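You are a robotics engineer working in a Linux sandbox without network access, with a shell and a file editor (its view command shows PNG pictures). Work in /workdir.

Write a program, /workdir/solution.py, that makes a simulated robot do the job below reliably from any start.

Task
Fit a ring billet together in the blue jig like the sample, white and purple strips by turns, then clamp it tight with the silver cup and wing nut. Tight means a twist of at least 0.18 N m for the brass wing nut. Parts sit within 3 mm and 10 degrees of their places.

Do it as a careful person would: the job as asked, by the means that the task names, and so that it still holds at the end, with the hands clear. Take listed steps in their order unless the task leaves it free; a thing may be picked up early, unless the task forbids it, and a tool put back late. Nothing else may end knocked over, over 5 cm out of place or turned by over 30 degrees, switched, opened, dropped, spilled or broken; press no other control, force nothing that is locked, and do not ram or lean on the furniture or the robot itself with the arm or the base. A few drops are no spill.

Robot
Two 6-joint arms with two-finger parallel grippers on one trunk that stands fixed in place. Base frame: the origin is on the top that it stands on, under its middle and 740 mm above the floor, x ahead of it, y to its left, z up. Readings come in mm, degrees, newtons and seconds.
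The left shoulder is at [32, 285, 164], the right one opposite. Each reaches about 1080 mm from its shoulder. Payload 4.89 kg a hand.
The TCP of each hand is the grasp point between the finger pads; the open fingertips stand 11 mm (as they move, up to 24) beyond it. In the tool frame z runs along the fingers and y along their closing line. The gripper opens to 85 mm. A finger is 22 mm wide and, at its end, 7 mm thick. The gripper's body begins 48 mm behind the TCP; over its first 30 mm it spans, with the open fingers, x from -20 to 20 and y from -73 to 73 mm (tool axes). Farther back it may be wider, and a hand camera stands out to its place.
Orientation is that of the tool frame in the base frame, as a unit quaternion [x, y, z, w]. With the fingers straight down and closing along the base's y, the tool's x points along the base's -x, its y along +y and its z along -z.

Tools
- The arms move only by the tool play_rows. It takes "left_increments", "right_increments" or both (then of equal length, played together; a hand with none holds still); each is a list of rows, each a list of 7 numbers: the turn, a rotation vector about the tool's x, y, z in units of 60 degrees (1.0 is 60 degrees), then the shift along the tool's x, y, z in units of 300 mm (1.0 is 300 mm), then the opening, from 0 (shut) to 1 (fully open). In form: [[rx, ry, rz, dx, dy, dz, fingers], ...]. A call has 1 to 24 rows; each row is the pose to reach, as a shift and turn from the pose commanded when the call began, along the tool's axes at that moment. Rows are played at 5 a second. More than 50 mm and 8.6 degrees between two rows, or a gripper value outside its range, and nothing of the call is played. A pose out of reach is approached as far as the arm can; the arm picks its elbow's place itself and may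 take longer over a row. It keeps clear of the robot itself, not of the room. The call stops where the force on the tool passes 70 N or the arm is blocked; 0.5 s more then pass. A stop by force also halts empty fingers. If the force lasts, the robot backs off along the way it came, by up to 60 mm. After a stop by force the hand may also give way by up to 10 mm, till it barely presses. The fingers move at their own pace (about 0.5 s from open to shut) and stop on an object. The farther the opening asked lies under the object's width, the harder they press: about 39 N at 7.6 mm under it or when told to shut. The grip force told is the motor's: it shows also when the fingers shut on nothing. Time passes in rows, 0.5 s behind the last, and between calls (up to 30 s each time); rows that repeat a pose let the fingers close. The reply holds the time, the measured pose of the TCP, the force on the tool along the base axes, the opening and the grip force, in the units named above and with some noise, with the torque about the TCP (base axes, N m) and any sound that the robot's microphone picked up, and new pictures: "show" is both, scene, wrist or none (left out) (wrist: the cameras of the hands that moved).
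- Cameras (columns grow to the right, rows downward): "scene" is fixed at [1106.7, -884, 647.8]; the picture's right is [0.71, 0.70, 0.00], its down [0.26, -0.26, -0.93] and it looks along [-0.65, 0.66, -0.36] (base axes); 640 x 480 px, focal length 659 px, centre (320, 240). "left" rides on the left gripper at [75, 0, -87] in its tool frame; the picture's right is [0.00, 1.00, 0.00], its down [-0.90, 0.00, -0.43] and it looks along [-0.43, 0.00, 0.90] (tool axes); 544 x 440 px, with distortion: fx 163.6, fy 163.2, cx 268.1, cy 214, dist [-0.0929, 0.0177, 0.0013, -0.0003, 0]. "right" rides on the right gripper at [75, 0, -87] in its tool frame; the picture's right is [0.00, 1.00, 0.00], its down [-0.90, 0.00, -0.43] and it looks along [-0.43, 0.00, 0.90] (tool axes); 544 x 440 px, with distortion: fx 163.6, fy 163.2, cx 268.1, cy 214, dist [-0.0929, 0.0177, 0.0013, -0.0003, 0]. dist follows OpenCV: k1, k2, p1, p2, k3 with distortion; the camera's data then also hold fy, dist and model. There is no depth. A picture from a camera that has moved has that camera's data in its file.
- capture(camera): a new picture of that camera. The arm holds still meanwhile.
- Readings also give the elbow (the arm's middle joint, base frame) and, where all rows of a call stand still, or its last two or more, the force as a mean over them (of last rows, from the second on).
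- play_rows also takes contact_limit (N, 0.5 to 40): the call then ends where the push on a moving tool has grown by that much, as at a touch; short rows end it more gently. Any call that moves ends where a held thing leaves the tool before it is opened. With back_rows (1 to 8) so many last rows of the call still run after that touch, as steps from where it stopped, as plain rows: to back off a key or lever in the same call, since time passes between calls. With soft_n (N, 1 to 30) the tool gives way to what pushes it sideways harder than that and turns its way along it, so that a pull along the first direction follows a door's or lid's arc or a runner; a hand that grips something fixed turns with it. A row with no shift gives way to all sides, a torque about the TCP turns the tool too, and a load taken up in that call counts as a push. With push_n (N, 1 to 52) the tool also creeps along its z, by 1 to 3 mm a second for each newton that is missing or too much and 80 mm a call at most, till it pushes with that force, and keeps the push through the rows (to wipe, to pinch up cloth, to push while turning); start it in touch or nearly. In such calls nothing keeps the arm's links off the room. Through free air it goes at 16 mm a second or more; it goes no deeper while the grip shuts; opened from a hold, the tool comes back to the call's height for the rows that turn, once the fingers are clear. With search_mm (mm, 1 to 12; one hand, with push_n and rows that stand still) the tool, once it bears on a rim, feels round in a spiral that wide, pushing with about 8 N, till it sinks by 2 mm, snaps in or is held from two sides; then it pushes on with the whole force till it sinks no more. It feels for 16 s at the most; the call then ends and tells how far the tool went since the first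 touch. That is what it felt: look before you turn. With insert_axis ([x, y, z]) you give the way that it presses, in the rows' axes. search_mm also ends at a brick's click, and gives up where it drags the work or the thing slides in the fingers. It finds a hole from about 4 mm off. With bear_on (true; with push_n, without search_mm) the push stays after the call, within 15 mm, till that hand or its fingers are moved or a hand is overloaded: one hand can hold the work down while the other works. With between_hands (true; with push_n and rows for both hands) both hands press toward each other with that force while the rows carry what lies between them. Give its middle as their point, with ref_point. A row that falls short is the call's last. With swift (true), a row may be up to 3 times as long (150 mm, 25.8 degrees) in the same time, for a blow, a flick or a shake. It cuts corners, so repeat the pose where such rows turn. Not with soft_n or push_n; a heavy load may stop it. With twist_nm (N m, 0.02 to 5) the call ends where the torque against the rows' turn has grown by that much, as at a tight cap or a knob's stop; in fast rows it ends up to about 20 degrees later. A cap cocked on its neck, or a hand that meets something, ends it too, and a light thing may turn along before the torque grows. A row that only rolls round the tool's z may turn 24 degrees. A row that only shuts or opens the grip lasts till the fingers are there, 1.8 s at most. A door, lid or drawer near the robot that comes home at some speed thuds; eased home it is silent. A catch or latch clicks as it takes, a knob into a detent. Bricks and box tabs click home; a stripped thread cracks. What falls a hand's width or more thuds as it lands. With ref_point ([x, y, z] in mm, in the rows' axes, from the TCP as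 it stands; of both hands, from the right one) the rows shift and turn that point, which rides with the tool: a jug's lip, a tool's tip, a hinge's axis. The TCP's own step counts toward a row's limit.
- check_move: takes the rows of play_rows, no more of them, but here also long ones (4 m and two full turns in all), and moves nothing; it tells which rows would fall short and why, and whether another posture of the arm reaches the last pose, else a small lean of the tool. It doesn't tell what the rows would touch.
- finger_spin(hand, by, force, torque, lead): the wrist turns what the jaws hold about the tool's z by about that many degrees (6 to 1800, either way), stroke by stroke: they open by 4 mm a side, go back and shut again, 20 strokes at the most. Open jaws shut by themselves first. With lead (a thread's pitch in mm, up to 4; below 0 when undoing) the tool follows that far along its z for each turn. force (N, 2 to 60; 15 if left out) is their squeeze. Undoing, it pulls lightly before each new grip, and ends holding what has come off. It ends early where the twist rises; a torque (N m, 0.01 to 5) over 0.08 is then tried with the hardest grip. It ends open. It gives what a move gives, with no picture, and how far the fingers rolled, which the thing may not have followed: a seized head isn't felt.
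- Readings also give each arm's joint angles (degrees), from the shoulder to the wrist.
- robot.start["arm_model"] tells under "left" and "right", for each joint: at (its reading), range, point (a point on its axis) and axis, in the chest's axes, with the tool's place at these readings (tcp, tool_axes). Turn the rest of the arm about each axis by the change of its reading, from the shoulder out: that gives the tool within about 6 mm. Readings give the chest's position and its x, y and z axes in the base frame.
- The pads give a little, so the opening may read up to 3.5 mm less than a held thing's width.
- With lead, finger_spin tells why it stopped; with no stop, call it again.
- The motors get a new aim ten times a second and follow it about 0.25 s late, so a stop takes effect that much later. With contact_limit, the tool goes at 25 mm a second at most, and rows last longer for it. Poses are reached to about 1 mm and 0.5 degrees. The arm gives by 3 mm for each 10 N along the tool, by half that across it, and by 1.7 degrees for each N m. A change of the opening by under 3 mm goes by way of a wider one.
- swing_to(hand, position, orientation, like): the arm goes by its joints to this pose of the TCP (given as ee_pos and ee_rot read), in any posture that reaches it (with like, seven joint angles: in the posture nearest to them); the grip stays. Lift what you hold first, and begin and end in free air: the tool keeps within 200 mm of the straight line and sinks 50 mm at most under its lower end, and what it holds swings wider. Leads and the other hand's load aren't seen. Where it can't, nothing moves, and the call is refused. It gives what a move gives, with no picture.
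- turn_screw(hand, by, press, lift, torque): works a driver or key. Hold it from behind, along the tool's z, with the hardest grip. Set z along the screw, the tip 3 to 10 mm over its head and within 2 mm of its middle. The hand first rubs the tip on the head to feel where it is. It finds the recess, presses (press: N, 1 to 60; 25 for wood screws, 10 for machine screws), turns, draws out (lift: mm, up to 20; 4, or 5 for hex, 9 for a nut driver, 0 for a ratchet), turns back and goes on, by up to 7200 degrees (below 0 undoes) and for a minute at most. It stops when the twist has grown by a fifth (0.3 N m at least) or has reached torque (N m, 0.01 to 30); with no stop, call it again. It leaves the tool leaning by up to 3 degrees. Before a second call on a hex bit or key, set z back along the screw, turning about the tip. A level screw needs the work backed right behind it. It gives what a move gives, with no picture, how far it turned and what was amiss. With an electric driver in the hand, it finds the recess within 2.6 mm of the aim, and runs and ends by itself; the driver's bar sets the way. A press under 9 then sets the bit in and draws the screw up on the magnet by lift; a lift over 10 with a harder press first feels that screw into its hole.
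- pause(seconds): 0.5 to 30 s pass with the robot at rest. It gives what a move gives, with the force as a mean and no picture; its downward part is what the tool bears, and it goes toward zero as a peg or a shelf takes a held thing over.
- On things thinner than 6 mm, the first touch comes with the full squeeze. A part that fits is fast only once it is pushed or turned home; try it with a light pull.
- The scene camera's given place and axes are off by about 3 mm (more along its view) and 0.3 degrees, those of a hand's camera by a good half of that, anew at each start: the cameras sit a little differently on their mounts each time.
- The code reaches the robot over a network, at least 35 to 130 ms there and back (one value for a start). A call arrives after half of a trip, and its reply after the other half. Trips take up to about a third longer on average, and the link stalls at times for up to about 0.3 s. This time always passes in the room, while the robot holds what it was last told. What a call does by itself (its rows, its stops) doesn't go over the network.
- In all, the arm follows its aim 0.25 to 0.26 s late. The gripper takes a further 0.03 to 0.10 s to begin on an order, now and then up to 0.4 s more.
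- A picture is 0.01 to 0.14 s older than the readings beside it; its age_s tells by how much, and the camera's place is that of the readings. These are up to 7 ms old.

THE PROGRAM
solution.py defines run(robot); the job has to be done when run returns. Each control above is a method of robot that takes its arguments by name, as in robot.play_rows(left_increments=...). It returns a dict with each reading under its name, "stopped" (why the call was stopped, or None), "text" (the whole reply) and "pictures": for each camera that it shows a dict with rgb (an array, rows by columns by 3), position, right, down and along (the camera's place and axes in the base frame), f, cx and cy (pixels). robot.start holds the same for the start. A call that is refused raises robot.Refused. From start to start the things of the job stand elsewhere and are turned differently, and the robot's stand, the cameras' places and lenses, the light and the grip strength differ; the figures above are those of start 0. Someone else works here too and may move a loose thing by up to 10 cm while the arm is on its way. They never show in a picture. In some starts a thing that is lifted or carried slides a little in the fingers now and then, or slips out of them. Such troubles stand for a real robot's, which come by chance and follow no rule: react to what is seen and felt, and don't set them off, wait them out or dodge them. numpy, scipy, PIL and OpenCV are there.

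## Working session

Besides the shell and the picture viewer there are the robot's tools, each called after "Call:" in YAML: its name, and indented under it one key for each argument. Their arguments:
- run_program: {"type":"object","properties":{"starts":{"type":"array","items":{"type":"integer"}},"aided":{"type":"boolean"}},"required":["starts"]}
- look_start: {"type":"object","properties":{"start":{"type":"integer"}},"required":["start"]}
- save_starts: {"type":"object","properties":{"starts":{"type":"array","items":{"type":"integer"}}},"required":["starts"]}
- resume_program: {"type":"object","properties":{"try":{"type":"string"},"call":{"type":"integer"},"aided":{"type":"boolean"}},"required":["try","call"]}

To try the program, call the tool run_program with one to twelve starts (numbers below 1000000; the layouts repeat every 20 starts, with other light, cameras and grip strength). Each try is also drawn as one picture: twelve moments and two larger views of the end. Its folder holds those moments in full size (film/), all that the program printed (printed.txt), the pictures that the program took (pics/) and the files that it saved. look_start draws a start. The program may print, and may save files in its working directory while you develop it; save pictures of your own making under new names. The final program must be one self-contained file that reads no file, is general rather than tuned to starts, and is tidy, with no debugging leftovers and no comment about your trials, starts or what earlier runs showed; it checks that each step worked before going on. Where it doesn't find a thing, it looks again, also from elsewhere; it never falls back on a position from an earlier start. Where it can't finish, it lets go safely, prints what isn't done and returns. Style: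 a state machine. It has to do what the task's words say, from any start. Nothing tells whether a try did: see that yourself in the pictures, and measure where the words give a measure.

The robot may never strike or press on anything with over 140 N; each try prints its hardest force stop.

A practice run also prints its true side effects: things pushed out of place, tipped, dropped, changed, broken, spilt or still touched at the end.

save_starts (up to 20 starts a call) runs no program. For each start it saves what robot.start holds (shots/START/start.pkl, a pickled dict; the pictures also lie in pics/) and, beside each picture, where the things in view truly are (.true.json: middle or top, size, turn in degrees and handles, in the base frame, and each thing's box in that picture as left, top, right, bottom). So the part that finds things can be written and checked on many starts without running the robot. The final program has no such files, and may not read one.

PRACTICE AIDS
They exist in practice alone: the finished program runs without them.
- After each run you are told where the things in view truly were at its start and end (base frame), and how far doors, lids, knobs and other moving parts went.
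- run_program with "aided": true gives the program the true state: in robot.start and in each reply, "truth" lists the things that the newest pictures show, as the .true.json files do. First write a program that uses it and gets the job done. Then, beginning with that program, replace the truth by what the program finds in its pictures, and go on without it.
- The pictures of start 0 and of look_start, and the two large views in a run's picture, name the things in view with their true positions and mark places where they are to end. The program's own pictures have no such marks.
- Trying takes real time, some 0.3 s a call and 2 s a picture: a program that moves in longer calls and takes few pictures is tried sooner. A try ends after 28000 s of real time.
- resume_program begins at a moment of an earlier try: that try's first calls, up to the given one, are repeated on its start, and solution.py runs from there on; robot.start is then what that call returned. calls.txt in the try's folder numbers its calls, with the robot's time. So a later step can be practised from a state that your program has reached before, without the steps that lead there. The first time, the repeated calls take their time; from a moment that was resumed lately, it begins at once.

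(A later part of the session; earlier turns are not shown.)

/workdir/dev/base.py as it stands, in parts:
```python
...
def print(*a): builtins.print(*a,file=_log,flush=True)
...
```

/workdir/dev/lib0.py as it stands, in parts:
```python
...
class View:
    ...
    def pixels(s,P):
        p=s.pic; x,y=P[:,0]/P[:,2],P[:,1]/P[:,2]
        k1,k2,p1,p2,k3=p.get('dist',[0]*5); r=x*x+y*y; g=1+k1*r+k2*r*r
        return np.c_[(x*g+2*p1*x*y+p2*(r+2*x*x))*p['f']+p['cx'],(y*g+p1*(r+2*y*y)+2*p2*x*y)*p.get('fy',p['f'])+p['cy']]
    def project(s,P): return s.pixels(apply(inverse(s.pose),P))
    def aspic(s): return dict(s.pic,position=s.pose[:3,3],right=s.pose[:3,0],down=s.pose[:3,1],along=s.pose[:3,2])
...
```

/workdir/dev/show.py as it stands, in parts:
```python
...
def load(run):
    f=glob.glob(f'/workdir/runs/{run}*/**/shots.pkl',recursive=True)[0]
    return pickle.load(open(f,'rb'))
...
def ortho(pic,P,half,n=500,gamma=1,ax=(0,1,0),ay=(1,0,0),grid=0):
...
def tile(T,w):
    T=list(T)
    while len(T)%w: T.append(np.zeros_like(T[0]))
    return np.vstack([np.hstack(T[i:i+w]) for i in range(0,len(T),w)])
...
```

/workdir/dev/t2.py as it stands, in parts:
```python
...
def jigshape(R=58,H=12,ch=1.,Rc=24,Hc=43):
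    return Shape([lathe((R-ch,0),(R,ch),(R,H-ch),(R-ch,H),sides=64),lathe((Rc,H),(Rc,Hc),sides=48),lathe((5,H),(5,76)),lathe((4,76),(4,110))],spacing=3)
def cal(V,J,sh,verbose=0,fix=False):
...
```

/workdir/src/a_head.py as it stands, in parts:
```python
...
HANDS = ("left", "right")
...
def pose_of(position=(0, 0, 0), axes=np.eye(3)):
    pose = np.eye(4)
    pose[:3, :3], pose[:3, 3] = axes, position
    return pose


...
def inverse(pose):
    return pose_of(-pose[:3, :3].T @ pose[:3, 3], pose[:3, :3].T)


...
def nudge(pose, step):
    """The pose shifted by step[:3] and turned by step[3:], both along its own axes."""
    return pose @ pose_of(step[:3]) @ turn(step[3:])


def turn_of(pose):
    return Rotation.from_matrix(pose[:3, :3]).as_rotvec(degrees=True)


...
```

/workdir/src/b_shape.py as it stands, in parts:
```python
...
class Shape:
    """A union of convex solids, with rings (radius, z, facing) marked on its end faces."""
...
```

View /workdir/v/a.png

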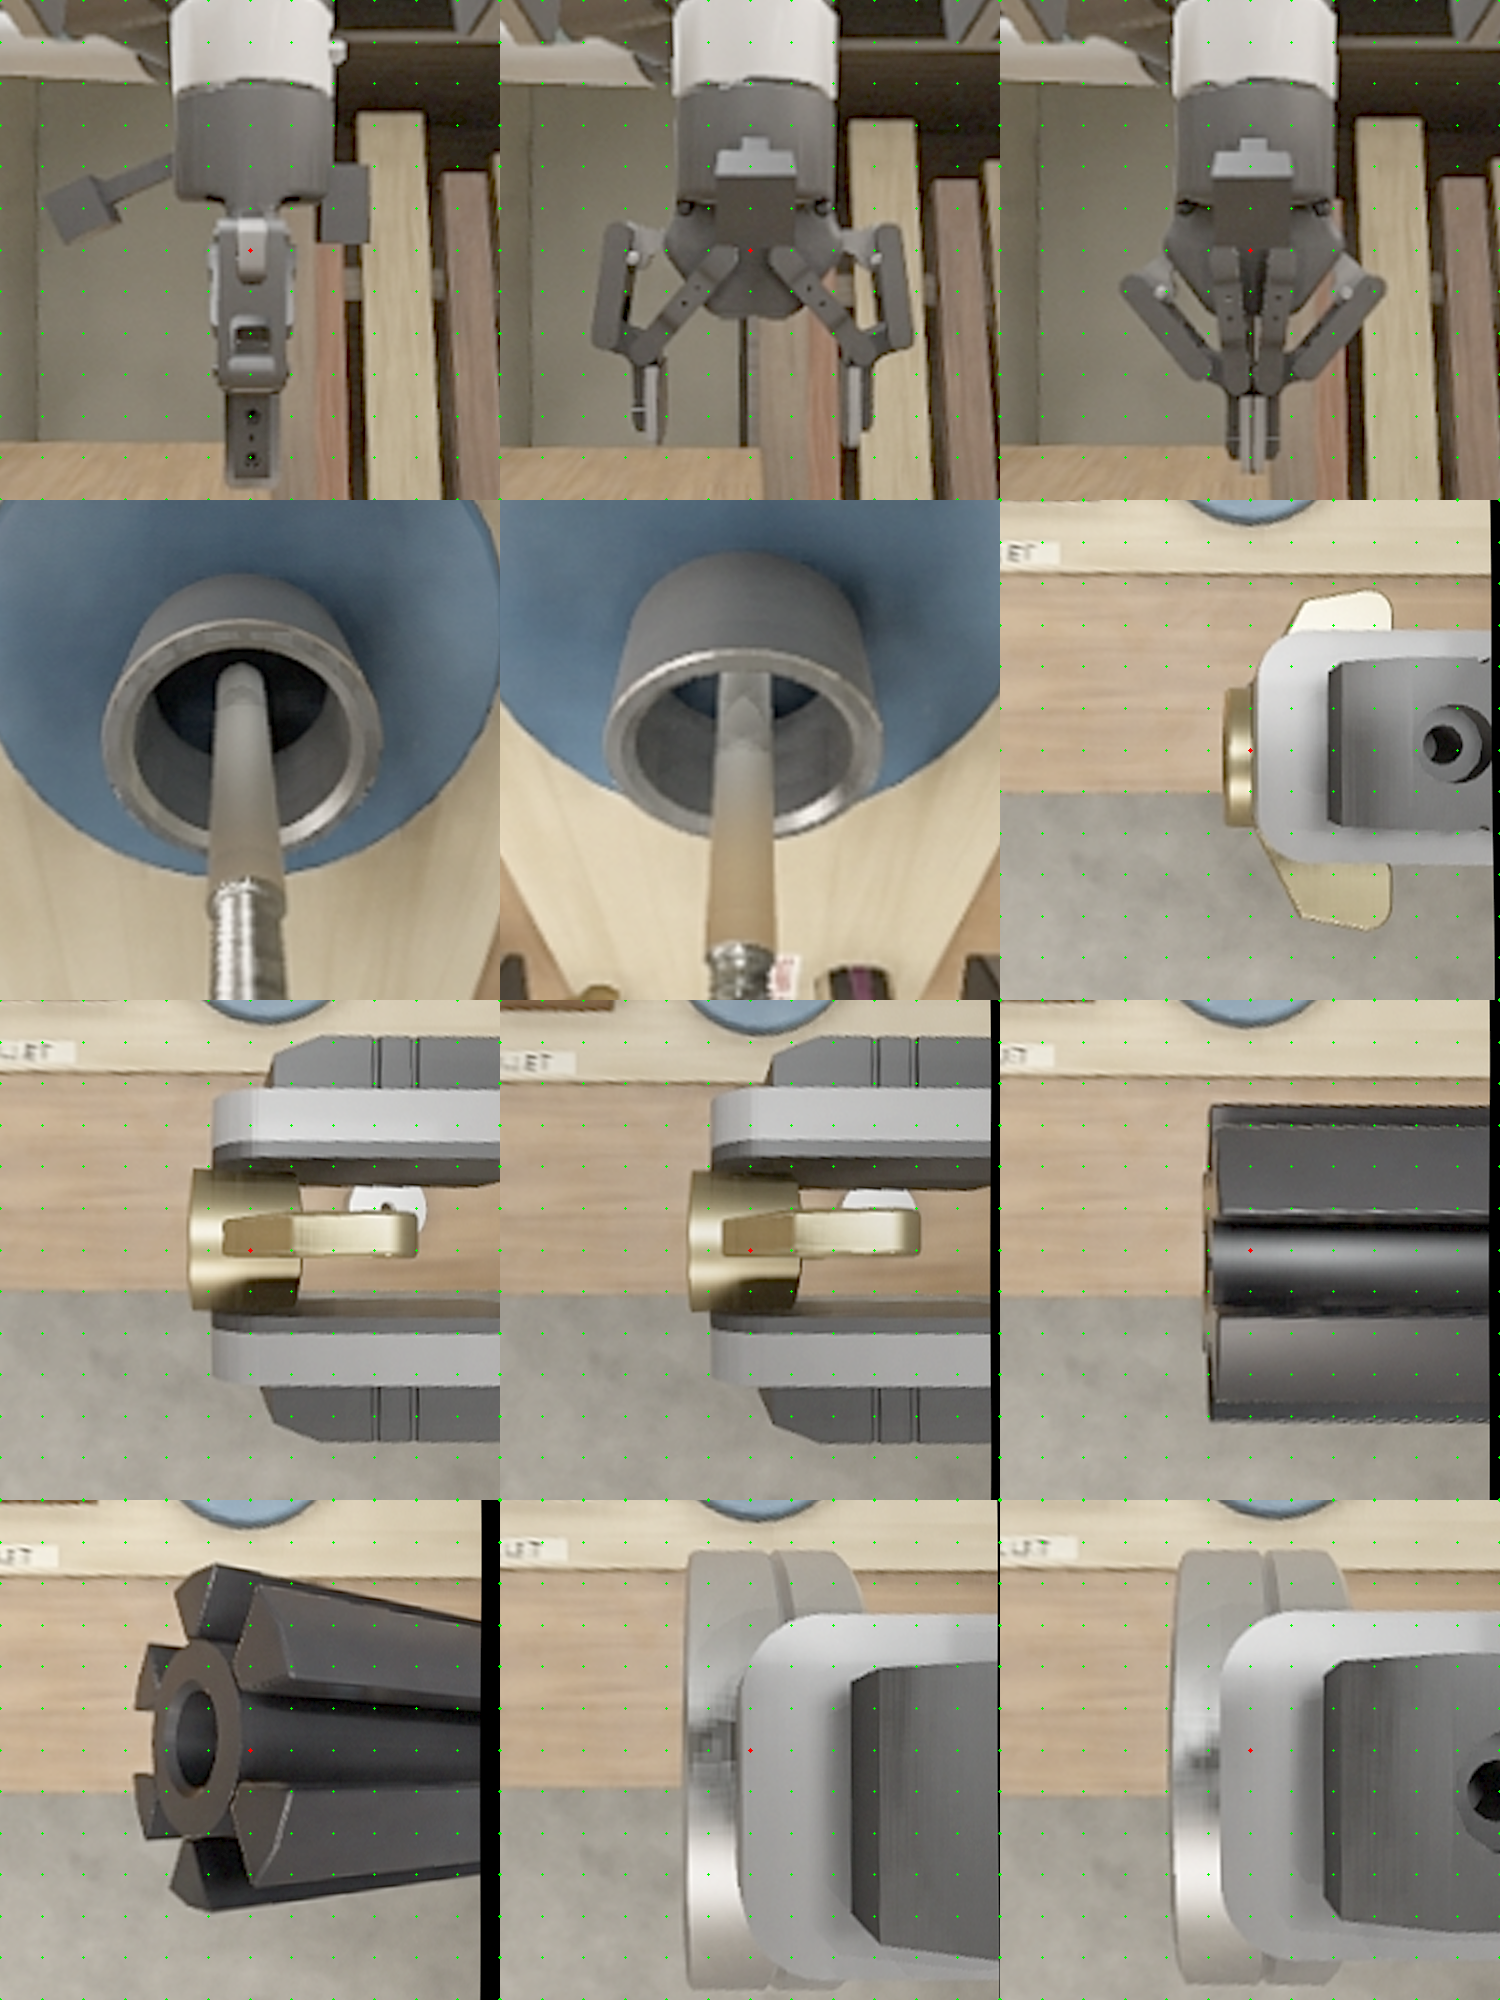

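```bash
cd /workdir
cat > dev/t3.py <<'E'
import os; os.environ['OMP_NUM_THREADS']='1'; os.environ['OPENBLAS_NUM_THREADS']='1'
from t2 import *
D=[]
for run,J in (('004_start1',[282,60,9]),('004_start4',[332,60,9])):
    S=load(run)
    for h in HANDS:
        V=[View(s['pic']) for s in S if s['cam']==h and s['tag']=='cal']
        if run=='004_start1' and h=='right': V+=[View(s['pic']) for s in load('010') if s['tag']=='jig']
        D.append((V,np.array(J,float)))
for kw in (dict(H=14),dict(H=15),dict(H=16),dict(H=16,ch=2),dict(H=16,ch=1.5,Hc=46),dict(H=16,ch=1.5,Hc=45),dict(H=16,ch=1.5,Hc=44),dict(H=16,ch=1.5,Hc=45,Rc=23.5),dict(H=16,ch=1.5,Hc=44,Rc=23.5),dict(H=16,ch=2,Hc=44,Rc=23.5),dict(H=15,ch=1,Hc=44,Rc=23.5)):
    R=[cal(V,J,jigshape(**kw)) for V,J in D]
    print(kw,np.array([r[1] for r in R]),np.array([r[0][8] for r in R]),np.array([r[0][6:8] for r in R]).ravel())
E
cd dev; time python3 t3.py
```

```text
{'H': 14} [13.43 14.49 13.63 12.12] [0.69 1.42 0.47 1.78] [ 0.11 -0.59  0.84 -0.68  0.39 -0.06  0.67  0.55]
{'H': 15} [13.72 14.46 14.49 12.8 ] [-0.31  0.69 -0.04  1.16] [ 0.11 -0.66  0.83 -0.63  0.43 -0.04  0.7   0.52]
{'H': 16} [14.1  14.17 15.21 13.78] [-1.27 -0.2  -1.03  0.3 ] [ 0.11 -0.67  0.82 -0.62  0.45 -0.06  0.68  0.51]
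{'H': 16, 'ch': 2} [13.65 14.92 14.44 12.81] [-0.41  0.55 -0.1   1.09] [ 0.1  -0.65  0.82 -0.65  0.43 -0.03  0.69  0.52]
{'H': 16, 'ch': 1.5, 'Hc': 46} [13.21 13.03 12.91 12.34] [-1.06  0.21 -1.42 -0.03] [ 0.11 -0.62  0.81 -0.65  0.36 -0.08  0.68  0.54]
{'H': 16, 'ch': 1.5, 'Hc': 45} [13.07 13.71 13.03 12.19] [-0.88  0.24 -1.17  0.22] [ 0.11 -0.64  0.82 -0.64  0.38 -0.05  0.69  0.56]
{'H': 16, 'ch': 1.5, 'Hc': 44} [13.27 14.02 14.18 12.65] [-0.85  0.21 -0.57  0.51] [ 0.11 -0.65  0.83 -0.63  0.44 -0.06  0.69  0.53]
{'H': 16, 'ch': 1.5, 'Hc': 45, 'Rc': 23.5} [13.23 13.88 12.77 14.42] [-0.87  0.34 -1.19 -0.25] [ 0.09 -0.61  0.81 -0.64  0.31 -0.09  0.55  0.48]
{'H': 16, 'ch': 1.5, 'Hc': 44, 'Rc': 23.5} [14.09 14.12 13.57 14.86] [-0.64  0.45 -0.92 -0.17] [ 0.09 -0.61  0.79 -0.63  0.31 -0.1   0.55  0.47]
{'H': 16, 'ch': 2, 'Hc': 44, 'Rc': 23.5} [13.69 14.32 14.05 14.8 ] [-0.36  0.79 -0.74  0.13] [ 0.09 -0.6   0.79 -0.65  0.32 -0.11  0.54  0.47]
{'H': 15, 'ch': 1, 'Hc': 44, 'Rc': 23.5} [13.82 14.52 13.67 14.8 ] [-0.23  0.86 -0.61  0.23] [ 0.09 -0.61  0.8  -0.65  0.32 -0.1   0.54  0.48]
real	0m22.184s
user	0m21.482s
sys	0m0.333s
```

```bash
cd /workdir; cat > dev/t4.py <<'E'
import os; os.environ['OMP_NUM_THREADS']='1'; os.environ['OPENBLAS_NUM_THREADS']='1'
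from t2 import *
sh=jigshape(H=16,ch=1.5,Hc=46)
board=Shape([box((-85,85),(-240,240),(-9,0))],spacing=4)
for run,J in (('004_start1',[282,60,9]),('004_start4',[332,60,9])):
    S=load(run); J=np.array(J,float)
    for h in HANDS:
        SS=[s for s in S if s['cam']==h and s['tag']=='cal']
        V=[View(s['pic']) for s in SS]
        x,c,M=cal(V,J,sh)
        # per view residual shift of jig
        print(run,h,x)
        out=[]
        for v,(P,uv,n,w) in zip(V,M):
            s=least_squares(lambda d:((v.project(P+J+x[6:9]+[d[0],d[1],0])-uv)*n).sum(1)*w,[0,0],loss='cauchy',f_scale=.3); out.append(s.x)
        print('  per view',np.array(out).T.round(2).tolist())
        O=[];n=700;half=350
        for v in V:
            g=ortho(v.aspic(),[J[0],J[1],0],half,n).astype('f4').mean(2); m=cv2.erode((g>45).astype('u1'),np.ones((31,31)))
            O.append((np.clip(128+900*(cv2.GaussianBlur(g,(0,0),1.5)/(cv2.GaussianBlur(g,(0,0),7)+1)-1),0,255).astype('u1'),m))
        G=np.array([(a,b) for a in range(30,670,28) for b in range(30,540,28)],'f4'); W=lambda g:np.c_[J[0]+(g[:,1]/(n-1)*2-1)*half,J[1]+(g[:,0]/(n-1)*2-1)*half,0*g[:,0]]
        w=W(G)-J; G=G[(abs(w[:,0])>125)|(abs(w[:,1])>285)]
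        obs=[]
        for i,j in product(range(8),range(8)):
            if i>=j: continue
            p,stt,e=cv2.calcOpticalFlowPyrLK(O[i][0],O[j][0],G,G.copy(),winSize=(41,41),maxLevel=0,flags=cv2.OPTFLOW_USE_INITIAL_FLOW)
            ok=[]
            for k in range(len(G)):
                a=cv2.getRectSubPix(O[i][0],(41,41),tuple(map(float,G[k]))).ravel();b=cv2.getRectSubPix(O[j][0],(41,41),tuple(map(float,np.clip(p[k],0,699)))).ravel()
                ok.append(a.std()>3 and b.std()>3 and a.std()<35 and np.corrcoef(a,b)[0,1]>.8 and O[i][1][int(G[k,1]),int(G[k,0])] and O[j][1][int(G[k,1]),int(G[k,0])])
            ok=np.array(ok,bool)
            if ok.sum(): obs.append((i,j,V[i].project(W(G[ok])),V[j].project(W(p[ok]))))
        def hit(v,uv,y):
            p=v.pic;K=np.array([[p['f']*(1+y[6]/100),0,p['cx']+y[7]],[0,p['fy']*(1+y[6]/100),p['cy']+y[8]],[0,0,1]])
            d=cv2.undistortPointsIter(uv[:,None].astype('f8'),K,p['dist']+[y[9]/100,0,0,0,0],None,None,(3,40,1e-9))[:,0]; T=nudge(v.told,y[:6]); d=np.c_[d,np.ones(len(d))]@T[:3,:3].T
            return (T[:3,3]-d*(T[2,3]/d[:,2])[:,None])[:,:2]
        for nfree in (6,10):
            def f(y):
                y=np.r_[y,np.zeros(10-len(y))]; return np.concatenate([(hit(V[i],a,y)-hit(V[j],b,y)).ravel() for i,j,a,b in obs])
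            s=least_squares(f,np.r_[x[:6],np.zeros(nfree-6)],loss='cauchy',f_scale=.3,diff_step=None,x_scale='jac')
            print('  tex',len(s.fun)//2,s.x,np.median(abs(s.fun.reshape(-1,2)),axis=0))
E
cd dev; time python3 t4.py
```

```text
004_start1 left [-1.31  0.72 -0.27 -0.18  0.32 -0.01  0.11 -0.62 -1.06]
  per view [[0.01, 0.16, 0.04, -0.05, -0.1, 0.08, -0.08, -0.11], [-0.1, -0.03, 0.26, -0.14, 0.02, 0.01, 0.16, -0.05]]
  tex 1277 [-0.32  0.8   0.15 -0.15  0.06  0.06] [0.23 0.44]
  tex 1277 [-1.17 -0.32  1.03 -0.03  0.04  0.07 -0.31 -0.58 -1.06 -0.04] [0.16 0.43]
004_start1 right [ 0.51 -4.07 -4.88 -0.6   0.14  0.01  0.88 -0.66  0.65]
  per view [[0.15, -0.06, -0.0, -0.18, -0.09, -0.01, 0.22, 0.33], [-0.32, -0.09, -0.2, 0.03, 0.1, 0.04, 0.07, 0.12]]
  tex 1387 [ 1.46 -2.47 -2.66 -0.09 -0.07 -0.05] [0.22 0.44]
  tex 1387 [ 0.73 -2.98 -2.41 -0.05 -0.09 -0.06 -0.06 -0.53 -0.46 -0.07] [0.17 0.41]
004_start4 left [-1.09 -0.65 -2.44  0.16  0.23  0.12  0.36 -0.08 -1.42]
  per view [[0.11, 0.04, -0.13, 0.03, 0.11, -0.11, 0.01, 0.08], [0.14, -0.18, -0.15, 0.15, 0.03, 0.07, 0.07, -0.12]]
  tex 1598 [-0.31 -0.58 -1.88  0.17  0.06  0.1 ] [0.26 0.52]
  tex 1598 [-1.03 -1.23 -1.19  0.35  0.01  0.12 -0.51 -0.57 -1.02  0.06] [0.17 0.48]
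004_start4 right [-0.03  0.17  2.47 -0.29 -0.11  0.05  0.68  0.54 -0.03]
  per view [[0.11, -0.23, -0.23, 0.08, -0.01, 0.1, 0.05, 0.06], [-0.09, -0.1, -0.31, 0.27, 0.14, -0.05, -0.02, -0.07]]
  tex 1469 [ 0.17  1.05  3.72 -0.02 -0.16  0.09] [0.21 0.52]
  tex 1469 [-0.3   0.57  3.47  0.08 -0.19  0.09 -0.03 -0.4  -0.63  0.03] [0.17 0.49]
real	0m8.535s
user	0m8.288s
sys	0m0.401s
```

```bash
cd /workdir/dev; sed -i "s/+p\['cx'\],/+p['cx']-.5,/; s/+p\['cy'\]\]/+p['cy']-.5]/" lib0.py show.py; sed -i "s/p\['cx'\]+y\[7\]/p['cx']-.5+y[7]/; s/p\['cy'\]+y\[8\]/p['cy']-.5+y[8]/" t4.py; python3 t4.py; cat > t5.py <<'E'
from t2 import *
sh=jigshape(H=16,ch=1.5,Hc=46)
T=[]
for run,J in (('004_start1',[282,60,9]),('004_start4',[332,60,9]),('009_start23',[282,110,9]),('009_start25',[332,60,9]),('009_start28',[332,60,9]),('009_start39',[250,21,9])):
    S=load(run);J=np.array(J,float)
    for h in HANDS:
        SS=[s for s in S if s['cam']==h and s['tag']=='cal']
        V=[View(s['pic']) for s in SS]
        x,c,M=cal(V,J,sh,fix=1); x2,c,M=cal(V,J,sh); print(run,h,x,x2[8].round(2))
        mount=[inverse(pose_of(s['last'][h+'_ee_pos'],Rotation.from_quat(s['last'][h+'_ee_rot']).as_matrix()))@View(s['pic']).told for s in S if s['cam']==h]
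        m=pose_of(np.mean([m[:3,3] for m in mount],0),Rotation.from_matrix([m[:3,:3] for m in mount]).mean().as_matrix()); print('    mount',m[:3,3],np.std([m[:3,3] for m in mount],0),turn_of(m))
        v=V[0]; v.pose=nudge(m,x[:6])
        T.append(np.hstack([ortho(v.aspic(),[11,sg*42.5,10.9],10,130,ax=(0,1,0),ay=(0,0,-1),grid=5,gamma=.6) for sg in(-1,1)]))
        if run=='009_start39' and h=='left':
            v=View([s for s in S if s['tag']=='nut'][1]['pic']); v.pose=nudge(v.told,x[:6]); a=np.radians(-14)
            N=ortho(v.aspic(),[339,270,9.5],26,520,ax=(-np.sin(a),np.cos(a),0),ay=(np.cos(a),np.sin(a),0),grid=2)
cv2.imwrite('/workdir/v/a.png',np.hstack([tile(T,3),N]))
E
python3 t5.py
```

```text
004_start1 left [-1.33  0.57 -0.07 -0.04  0.15 -0.01  0.11 -0.62 -1.04]
  per view [[0.01, 0.16, 0.03, -0.06, -0.1, 0.08, -0.06, -0.08], [-0.09, -0.05, 0.26, -0.16, 0.02, 0.02, 0.14, -0.03]]
  tex 1276 [-0.33  0.81  0.15 -0.15  0.06  0.06] [0.23 0.44]
  tex 1276 [-1.2  -0.34  1.   -0.02  0.04  0.07 -0.32 -0.58 -1.12 -0.04] [0.16 0.4 ]
004_start1 right [-0.28 -3.31 -4.22 -0.22  0.16  0.02  0.83 -0.65  0.43]
  per view [[-0.01, 0.03, 0.08, -0.1, -0.1, -0.0, 0.23, 0.31], [-0.13, -0.13, -0.14, -0.03, -0.03, 0.03, 0.15, 0.25]]
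  tex 1407 [ 1.43 -2.44 -2.7  -0.09 -0.06 -0.05] [0.21 0.44]
  tex 1407 [ 0.7  -2.94 -2.57 -0.05 -0.09 -0.06 -0.02 -0.55 -0.44 -0.05] [0.15 0.4 ]
004_start4 left [-1.11 -0.84 -2.24  0.29  0.06  0.12  0.37 -0.07 -1.42]
  per view [[0.12, 0.03, -0.13, 0.02, 0.1, -0.11, 0.04, 0.13], [0.14, -0.19, -0.14, 0.14, 0.02, 0.07, 0.07, -0.1]]
  tex 1594 [-0.38 -0.57 -1.85  0.17  0.07  0.1 ] [0.25 0.52]
  tex 1594 [-1.05 -1.24 -1.29  0.35  0.02  0.12 -0.47 -0.55 -1.03  0.07] [0.18 0.47]
004_start4 right [-0.08 -0.07  2.75 -0.17 -0.26  0.04  0.69  0.55 -0.13]
  per view [[0.11, -0.22, -0.24, 0.08, -0.01, 0.09, 0.08, 0.1], [-0.07, -0.12, -0.29, 0.25, 0.14, -0.03, -0.02, -0.05]]
  tex 1453 [ 0.17  1.07  3.73 -0.02 -0.16  0.09] [0.22 0.53]
  tex 1453 [-0.31  0.6   3.47  0.09 -0.19  0.09 -0.04 -0.4  -0.64  0.04] [0.17 0.5 ]
004_start1 left [-1.29  0.85 -1.03 -0.08  0.14 -0.02  0.11 -0.6  -0.  ] -1.04
    mount [ 74.98  -0.19 -86.2 ] [0.27 0.14 0.2 ] [-19.93 -20.08  88.43]
004_start1 right [ 0.49 -4.48 -4.11 -0.46 -0.02  0.01  0.87 -0.66  0.  ] 0.43
    mount [ 74.52  -0.07 -87.34] [0.46 0.64 0.21] [-19.91 -20.05  88.43]
004_start4 left [-1.13 -0.27 -3.53  0.28  0.07  0.11  0.37 -0.07 -0.  ] -1.42
    mount [ 74.89   0.07 -86.51] [0.25 0.26 0.21] [-19.97 -20.03  88.38]
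004_start4 right [-0.08 -0.08  2.64 -0.18 -0.26  0.05  0.69  0.55 -0.  ] -0.13
    mount [ 74.7    0.26 -87.32] [0.41 0.4  0.17] [-20.   -20.02  88.41]
009_start23 left [ 0.52  1.32 -4.33 -0.01  0.16 -0.18 -0.24  0.23 -0.  ] -0.94
    mount [ 75.23   0.33 -86.27] [0.21 0.17 0.13] [-19.95 -20.01  88.48]
009_start23 right [-3.04  0.23  2.38 -0.    0.34 -0.53 -0.75  0.16 -0.  ] -0.33
    mount [ 75.88   0.38 -87.35] [0.33 0.28 0.2 ] [-19.96 -19.98  88.48]
009_start25 left [-0.86 -0.22 -4.34 -0.1   0.15 -0.04  0.32 -0.2  -0.  ] -1.01
    mount [ 74.82  -0.13 -86.49] [0.22 0.27 0.2 ] [-19.97 -19.99  88.28]
009_start25 right [ 1.03 -0.9   1.12 -0.53 -0.12  0.04  0.84  0.01 -0.  ] -0.62
    mount [ 74.37   0.19 -87.4 ] [0.19 0.45 0.28] [-19.97 -19.92  88.32]
009_start28 left [-2.26 -2.36 -0.76 -0.39  0.21 -0.46 -0.1   0.23 -0.  ] -0.79
    mount [ 75.1    0.17 -86.67] [0.21 0.16 0.14] [-19.97 -19.96  88.45]
009_start28 right [ 0.17 -0.63 -4.07 -0.46 -0.11 -0.21 -0.44  0.31 -0.  ] -0.17
    mount [ 75.4    0.35 -87.23] [0.25 0.29 0.14] [-19.96 -19.96  88.44]
009_start39 left [ 0.72  1.22  1.55 -0.12  0.14  0.15 -0.36  0.24 -0.  ] -1.06
    mount [ 75.07   0.2  -86.44] [0.18 0.24 0.25] [-19.91 -19.92  88.39]
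009_start39 right [ 0.92 -0.61 -0.19 -0.19 -0.06  0.14 -0.84  0.55 -0.  ] -0.88
    mount [ 75.33   0.48 -87.27] [0.26 0.31 0.13] [-19.91 -19.89  88.37]
```

View /workdir/v/a.png

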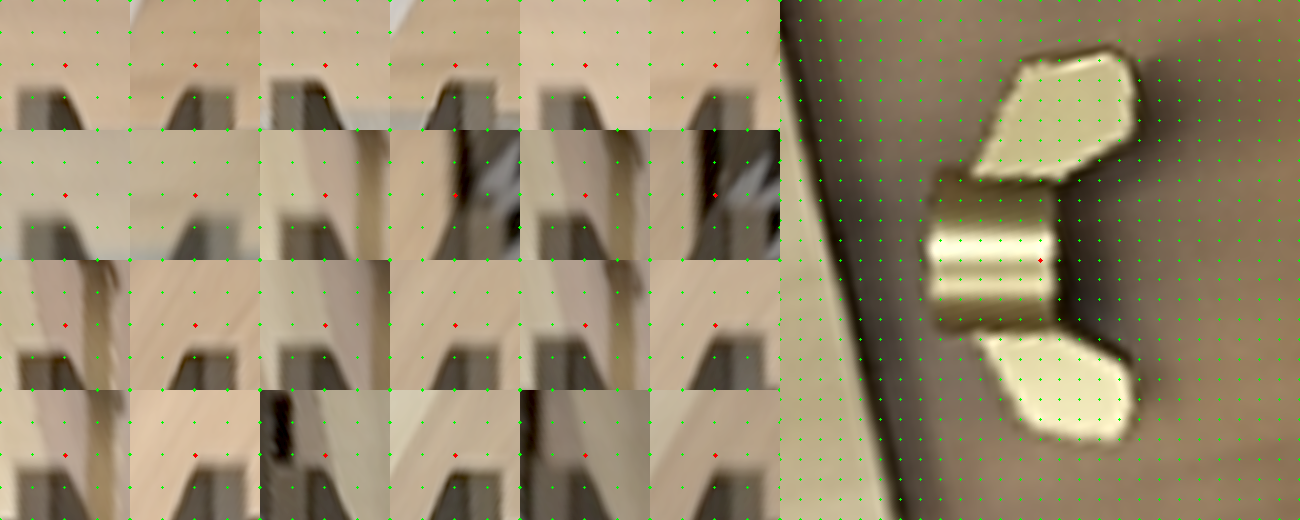

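```bash
cd /workdir/dev; grep -c -- "-.5+y" t4.py; grep -c "\]-.5" lib0.py show.py; cat > t5.py <<'E'
from t2 import *
sh=jigshape(H=16,ch=1.5,Hc=46)
T=[];tot={0:[],1:[],2:[]}
for run,J in (('004_start1',[282,60,9]),('004_start4',[332,60,9]),('009_start23',[282,110,9]),('009_start25',[332,60,9]),('009_start28',[332,60,9]),('009_start39',[250,21,9])):
    S=load(run);J=np.array(J,float)
    for h in HANDS:
      SS=[s for s in S if s['cam']==h and s['tag']=='cal']
      ee=lambda s:pose_of(s['last'][h+'_ee_pos'],Rotation.from_quat(s['last'][h+'_ee_rot']).as_matrix())
      mount=[inverse(ee(s))@View(s['pic']).told for s in S if s['cam']==h]
      m=pose_of([75,0,-87],Rotation.from_matrix([m[:3,:3] for m in mount]).mean().as_matrix())
      if run[:3]=='004': print(np.array([np.r_[(View(s['pic']).told@inverse(m))[:3,3]-ee(s)[:3,3],turn_of(View(s['pic']).told@inverse(m)@inverse(ee(s)))] for s in SS]).T)
      for mode in (0,2,1):
        V=[View(s['pic']) for s in SS]
        for v,s in zip(V,SS):
            if mode==1: v.told=pose_of(ee(s)[:3,3],(v.told@inverse(m))[:3,:3])@m
            if mode==2: v.told=ee(s)@m
        x,c,M=cal(V,J,sh,fix=1)
        out=[least_squares(lambda d:((v.project(P+J+x[6:9]+[d[0],d[1],0])-uv)*n).sum(1)*w,[0,0],loss='cauchy',f_scale=.3).x for v,(P,uv,n,w) in zip(V,M)]
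        tot[mode].append(np.std(out))
      print(run,h,x,m[:3,2].round(4).tolist())
      v=V[0]; v.pose=nudge(m,x[:6])
      T.append(np.hstack([ortho(v.aspic(),[11,sg*42.5,7.9],5,130,ax=(0,1,0),ay=(0,0,-1),grid=1,gamma=.6) for sg in(-1,1)]))
for k in tot: print(k,np.array(tot[k]))
cv2.imwrite('/workdir/v/a.png',tile(T,4))
E
python3 t5.py
```

```text
1
lib0.py:1
show.py:0
[[ 0.05  0.3   0.09  0.13  0.1   0.11  0.13 -0.18]
 [-0.33 -0.34 -0.04 -0.62 -0.31 -0.18 -0.33 -0.3 ]
 [-0.65 -0.7  -1.33 -0.85 -0.89 -0.55 -0.54 -1.09]
 [-0.07 -0.02 -0.16 -0.09 -0.14 -0.11 -0.06 -0.03]
 [ 0.04  0.    0.14  0.02 -0.02 -0.06 -0.08  0.03]
 [-0.   -0.    0.02 -0.04 -0.08  0.11 -0.03  0.03]]
004_start1 left [-1.3   0.89 -0.34  0.02  0.14 -0.02 -0.03 -0.34  0.  ] [-0.4306, -0.0019, 0.9026]
[[ 0.93  0.94  0.64  0.81  1.06  1.02  0.78  0.88]
 [-0.47 -0.34 -0.35 -0.46 -0.51 -0.2  -0.19  0.06]
 [ 0.46  0.41  0.01  0.36  0.45  0.3   0.34  0.31]
 [ 0.01 -0.05 -0.05 -0.09 -0.09 -0.15  0.01 -0.02]
 [-0.05  0.07  0.03 -0.   -0.03 -0.04  0.04  0.04]
 [-0.01 -0.01 -0.01  0.01  0.04 -0.01 -0.03  0.  ]]
004_start1 right [-0.03 -4.11 -4.38 -0.4   0.18 -0.1  -0.05 -0.2   0.  ] [-0.4302, -0.0017, 0.9028]
[[ 0.34  0.2   0.12  0.24  0.62  0.34  0.47  0.17]
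 [ 0.35 -0.11 -0.36 -0.02  0.13  0.01 -0.19 -0.01]
 [-0.56 -0.71 -0.38 -0.36 -0.43 -0.59 -0.44 -0.66]
 [ 0.04 -0.01 -0.03  0.01  0.15 -0.02 -0.   -0.01]
 [-0.03 -0.07  0.03 -0.05  0.02 -0.03 -0.01 -0.04]
 [-0.01 -0.   -0.12 -0.03  0.01  0.12  0.05 -0.  ]]
004_start4 left [-1.25 -2.28 -3.5  -0.12  0.12  0.18  0.05  0.08 -0.  ] [-0.4305, -0.0007, 0.9026]
[[ 0.52  0.31  0.46  0.81  0.19  0.72  0.68  0.4 ]
 [ 0.4   0.46  0.39  0.61  0.02  0.67  0.53  0.73]
 [ 0.44  0.44  0.34  0.02  0.29  0.37  0.33  0.19]
 [ 0.04 -0.02 -0.11 -0.07 -0.11  0.01  0.06  0.03]
 [ 0.05  0.01 -0.08 -0.02 -0.04  0.01 -0.1  -0.01]
 [ 0.07 -0.08 -0.02 -0.13  0.03  0.05  0.02  0.05]]
004_start4 right [-0.55  0.4   2.4  -0.09 -0.15  0.04  0.14  0.02 -0.  ] [-0.4307, -0.0003, 0.9025]
009_start23 left [ 0.72  1.04 -3.71  0.01  0.13 -0.17 -0.09 -0.04 -0.  ] [-0.4301, -0.001, 0.9028]
009_start23 right [-2.31 -0.1   1.77 -0.02  0.12 -0.27 -0.24 -0.24 -0.  ] [-0.4299, -0.0006, 0.9029]
009_start25 left [-0.33 -2.7  -3.91 -0.58 -0.06  0.43 -0.17  0.01 -0.  ] [-0.4302, 0.0002, 0.9027]
009_start25 right [ 1.24  0.27  1.05 -0.28 -0.13 -0.01 -0.03 -0.1  -0.  ] [-0.4296, 0.0008, 0.903]
009_start28 left [-1.95 -2.61 -0.45 -0.42  0.09 -0.23 -0.05  0.06 -0.  ] [-0.4299, -0.0001, 0.9029]
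009_start28 right [ 0.02 -0.31 -4.32 -0.42 -0.02 -0.34  0.05  0.02 -0.  ] [-0.4297, -0.0003, 0.903]
009_start39 left [ 0.65  1.21  1.96 -0.06  0.15  0.18 -0.34  0.1  -0.  ] [-0.4289, -0.0001, 0.9033]
009_start39 right [ 0.84 -0.32 -0.42 -0.22 -0.04  0.23 -0.11  0.02 -0.  ] [-0.4286, 0.0003, 0.9035]
0 [0.15 0.19 0.17 0.15 0.14 0.07 0.17 0.09 0.11 0.06 0.17 0.16]
1 [0.08 0.16 0.17 0.19 0.09 0.14 0.06 0.14 0.03 0.12 0.09 0.09]
2 [0.14 0.18 0.19 0.25 0.09 0.1  0.05 0.17 0.07 0.14 0.09 0.07]
```

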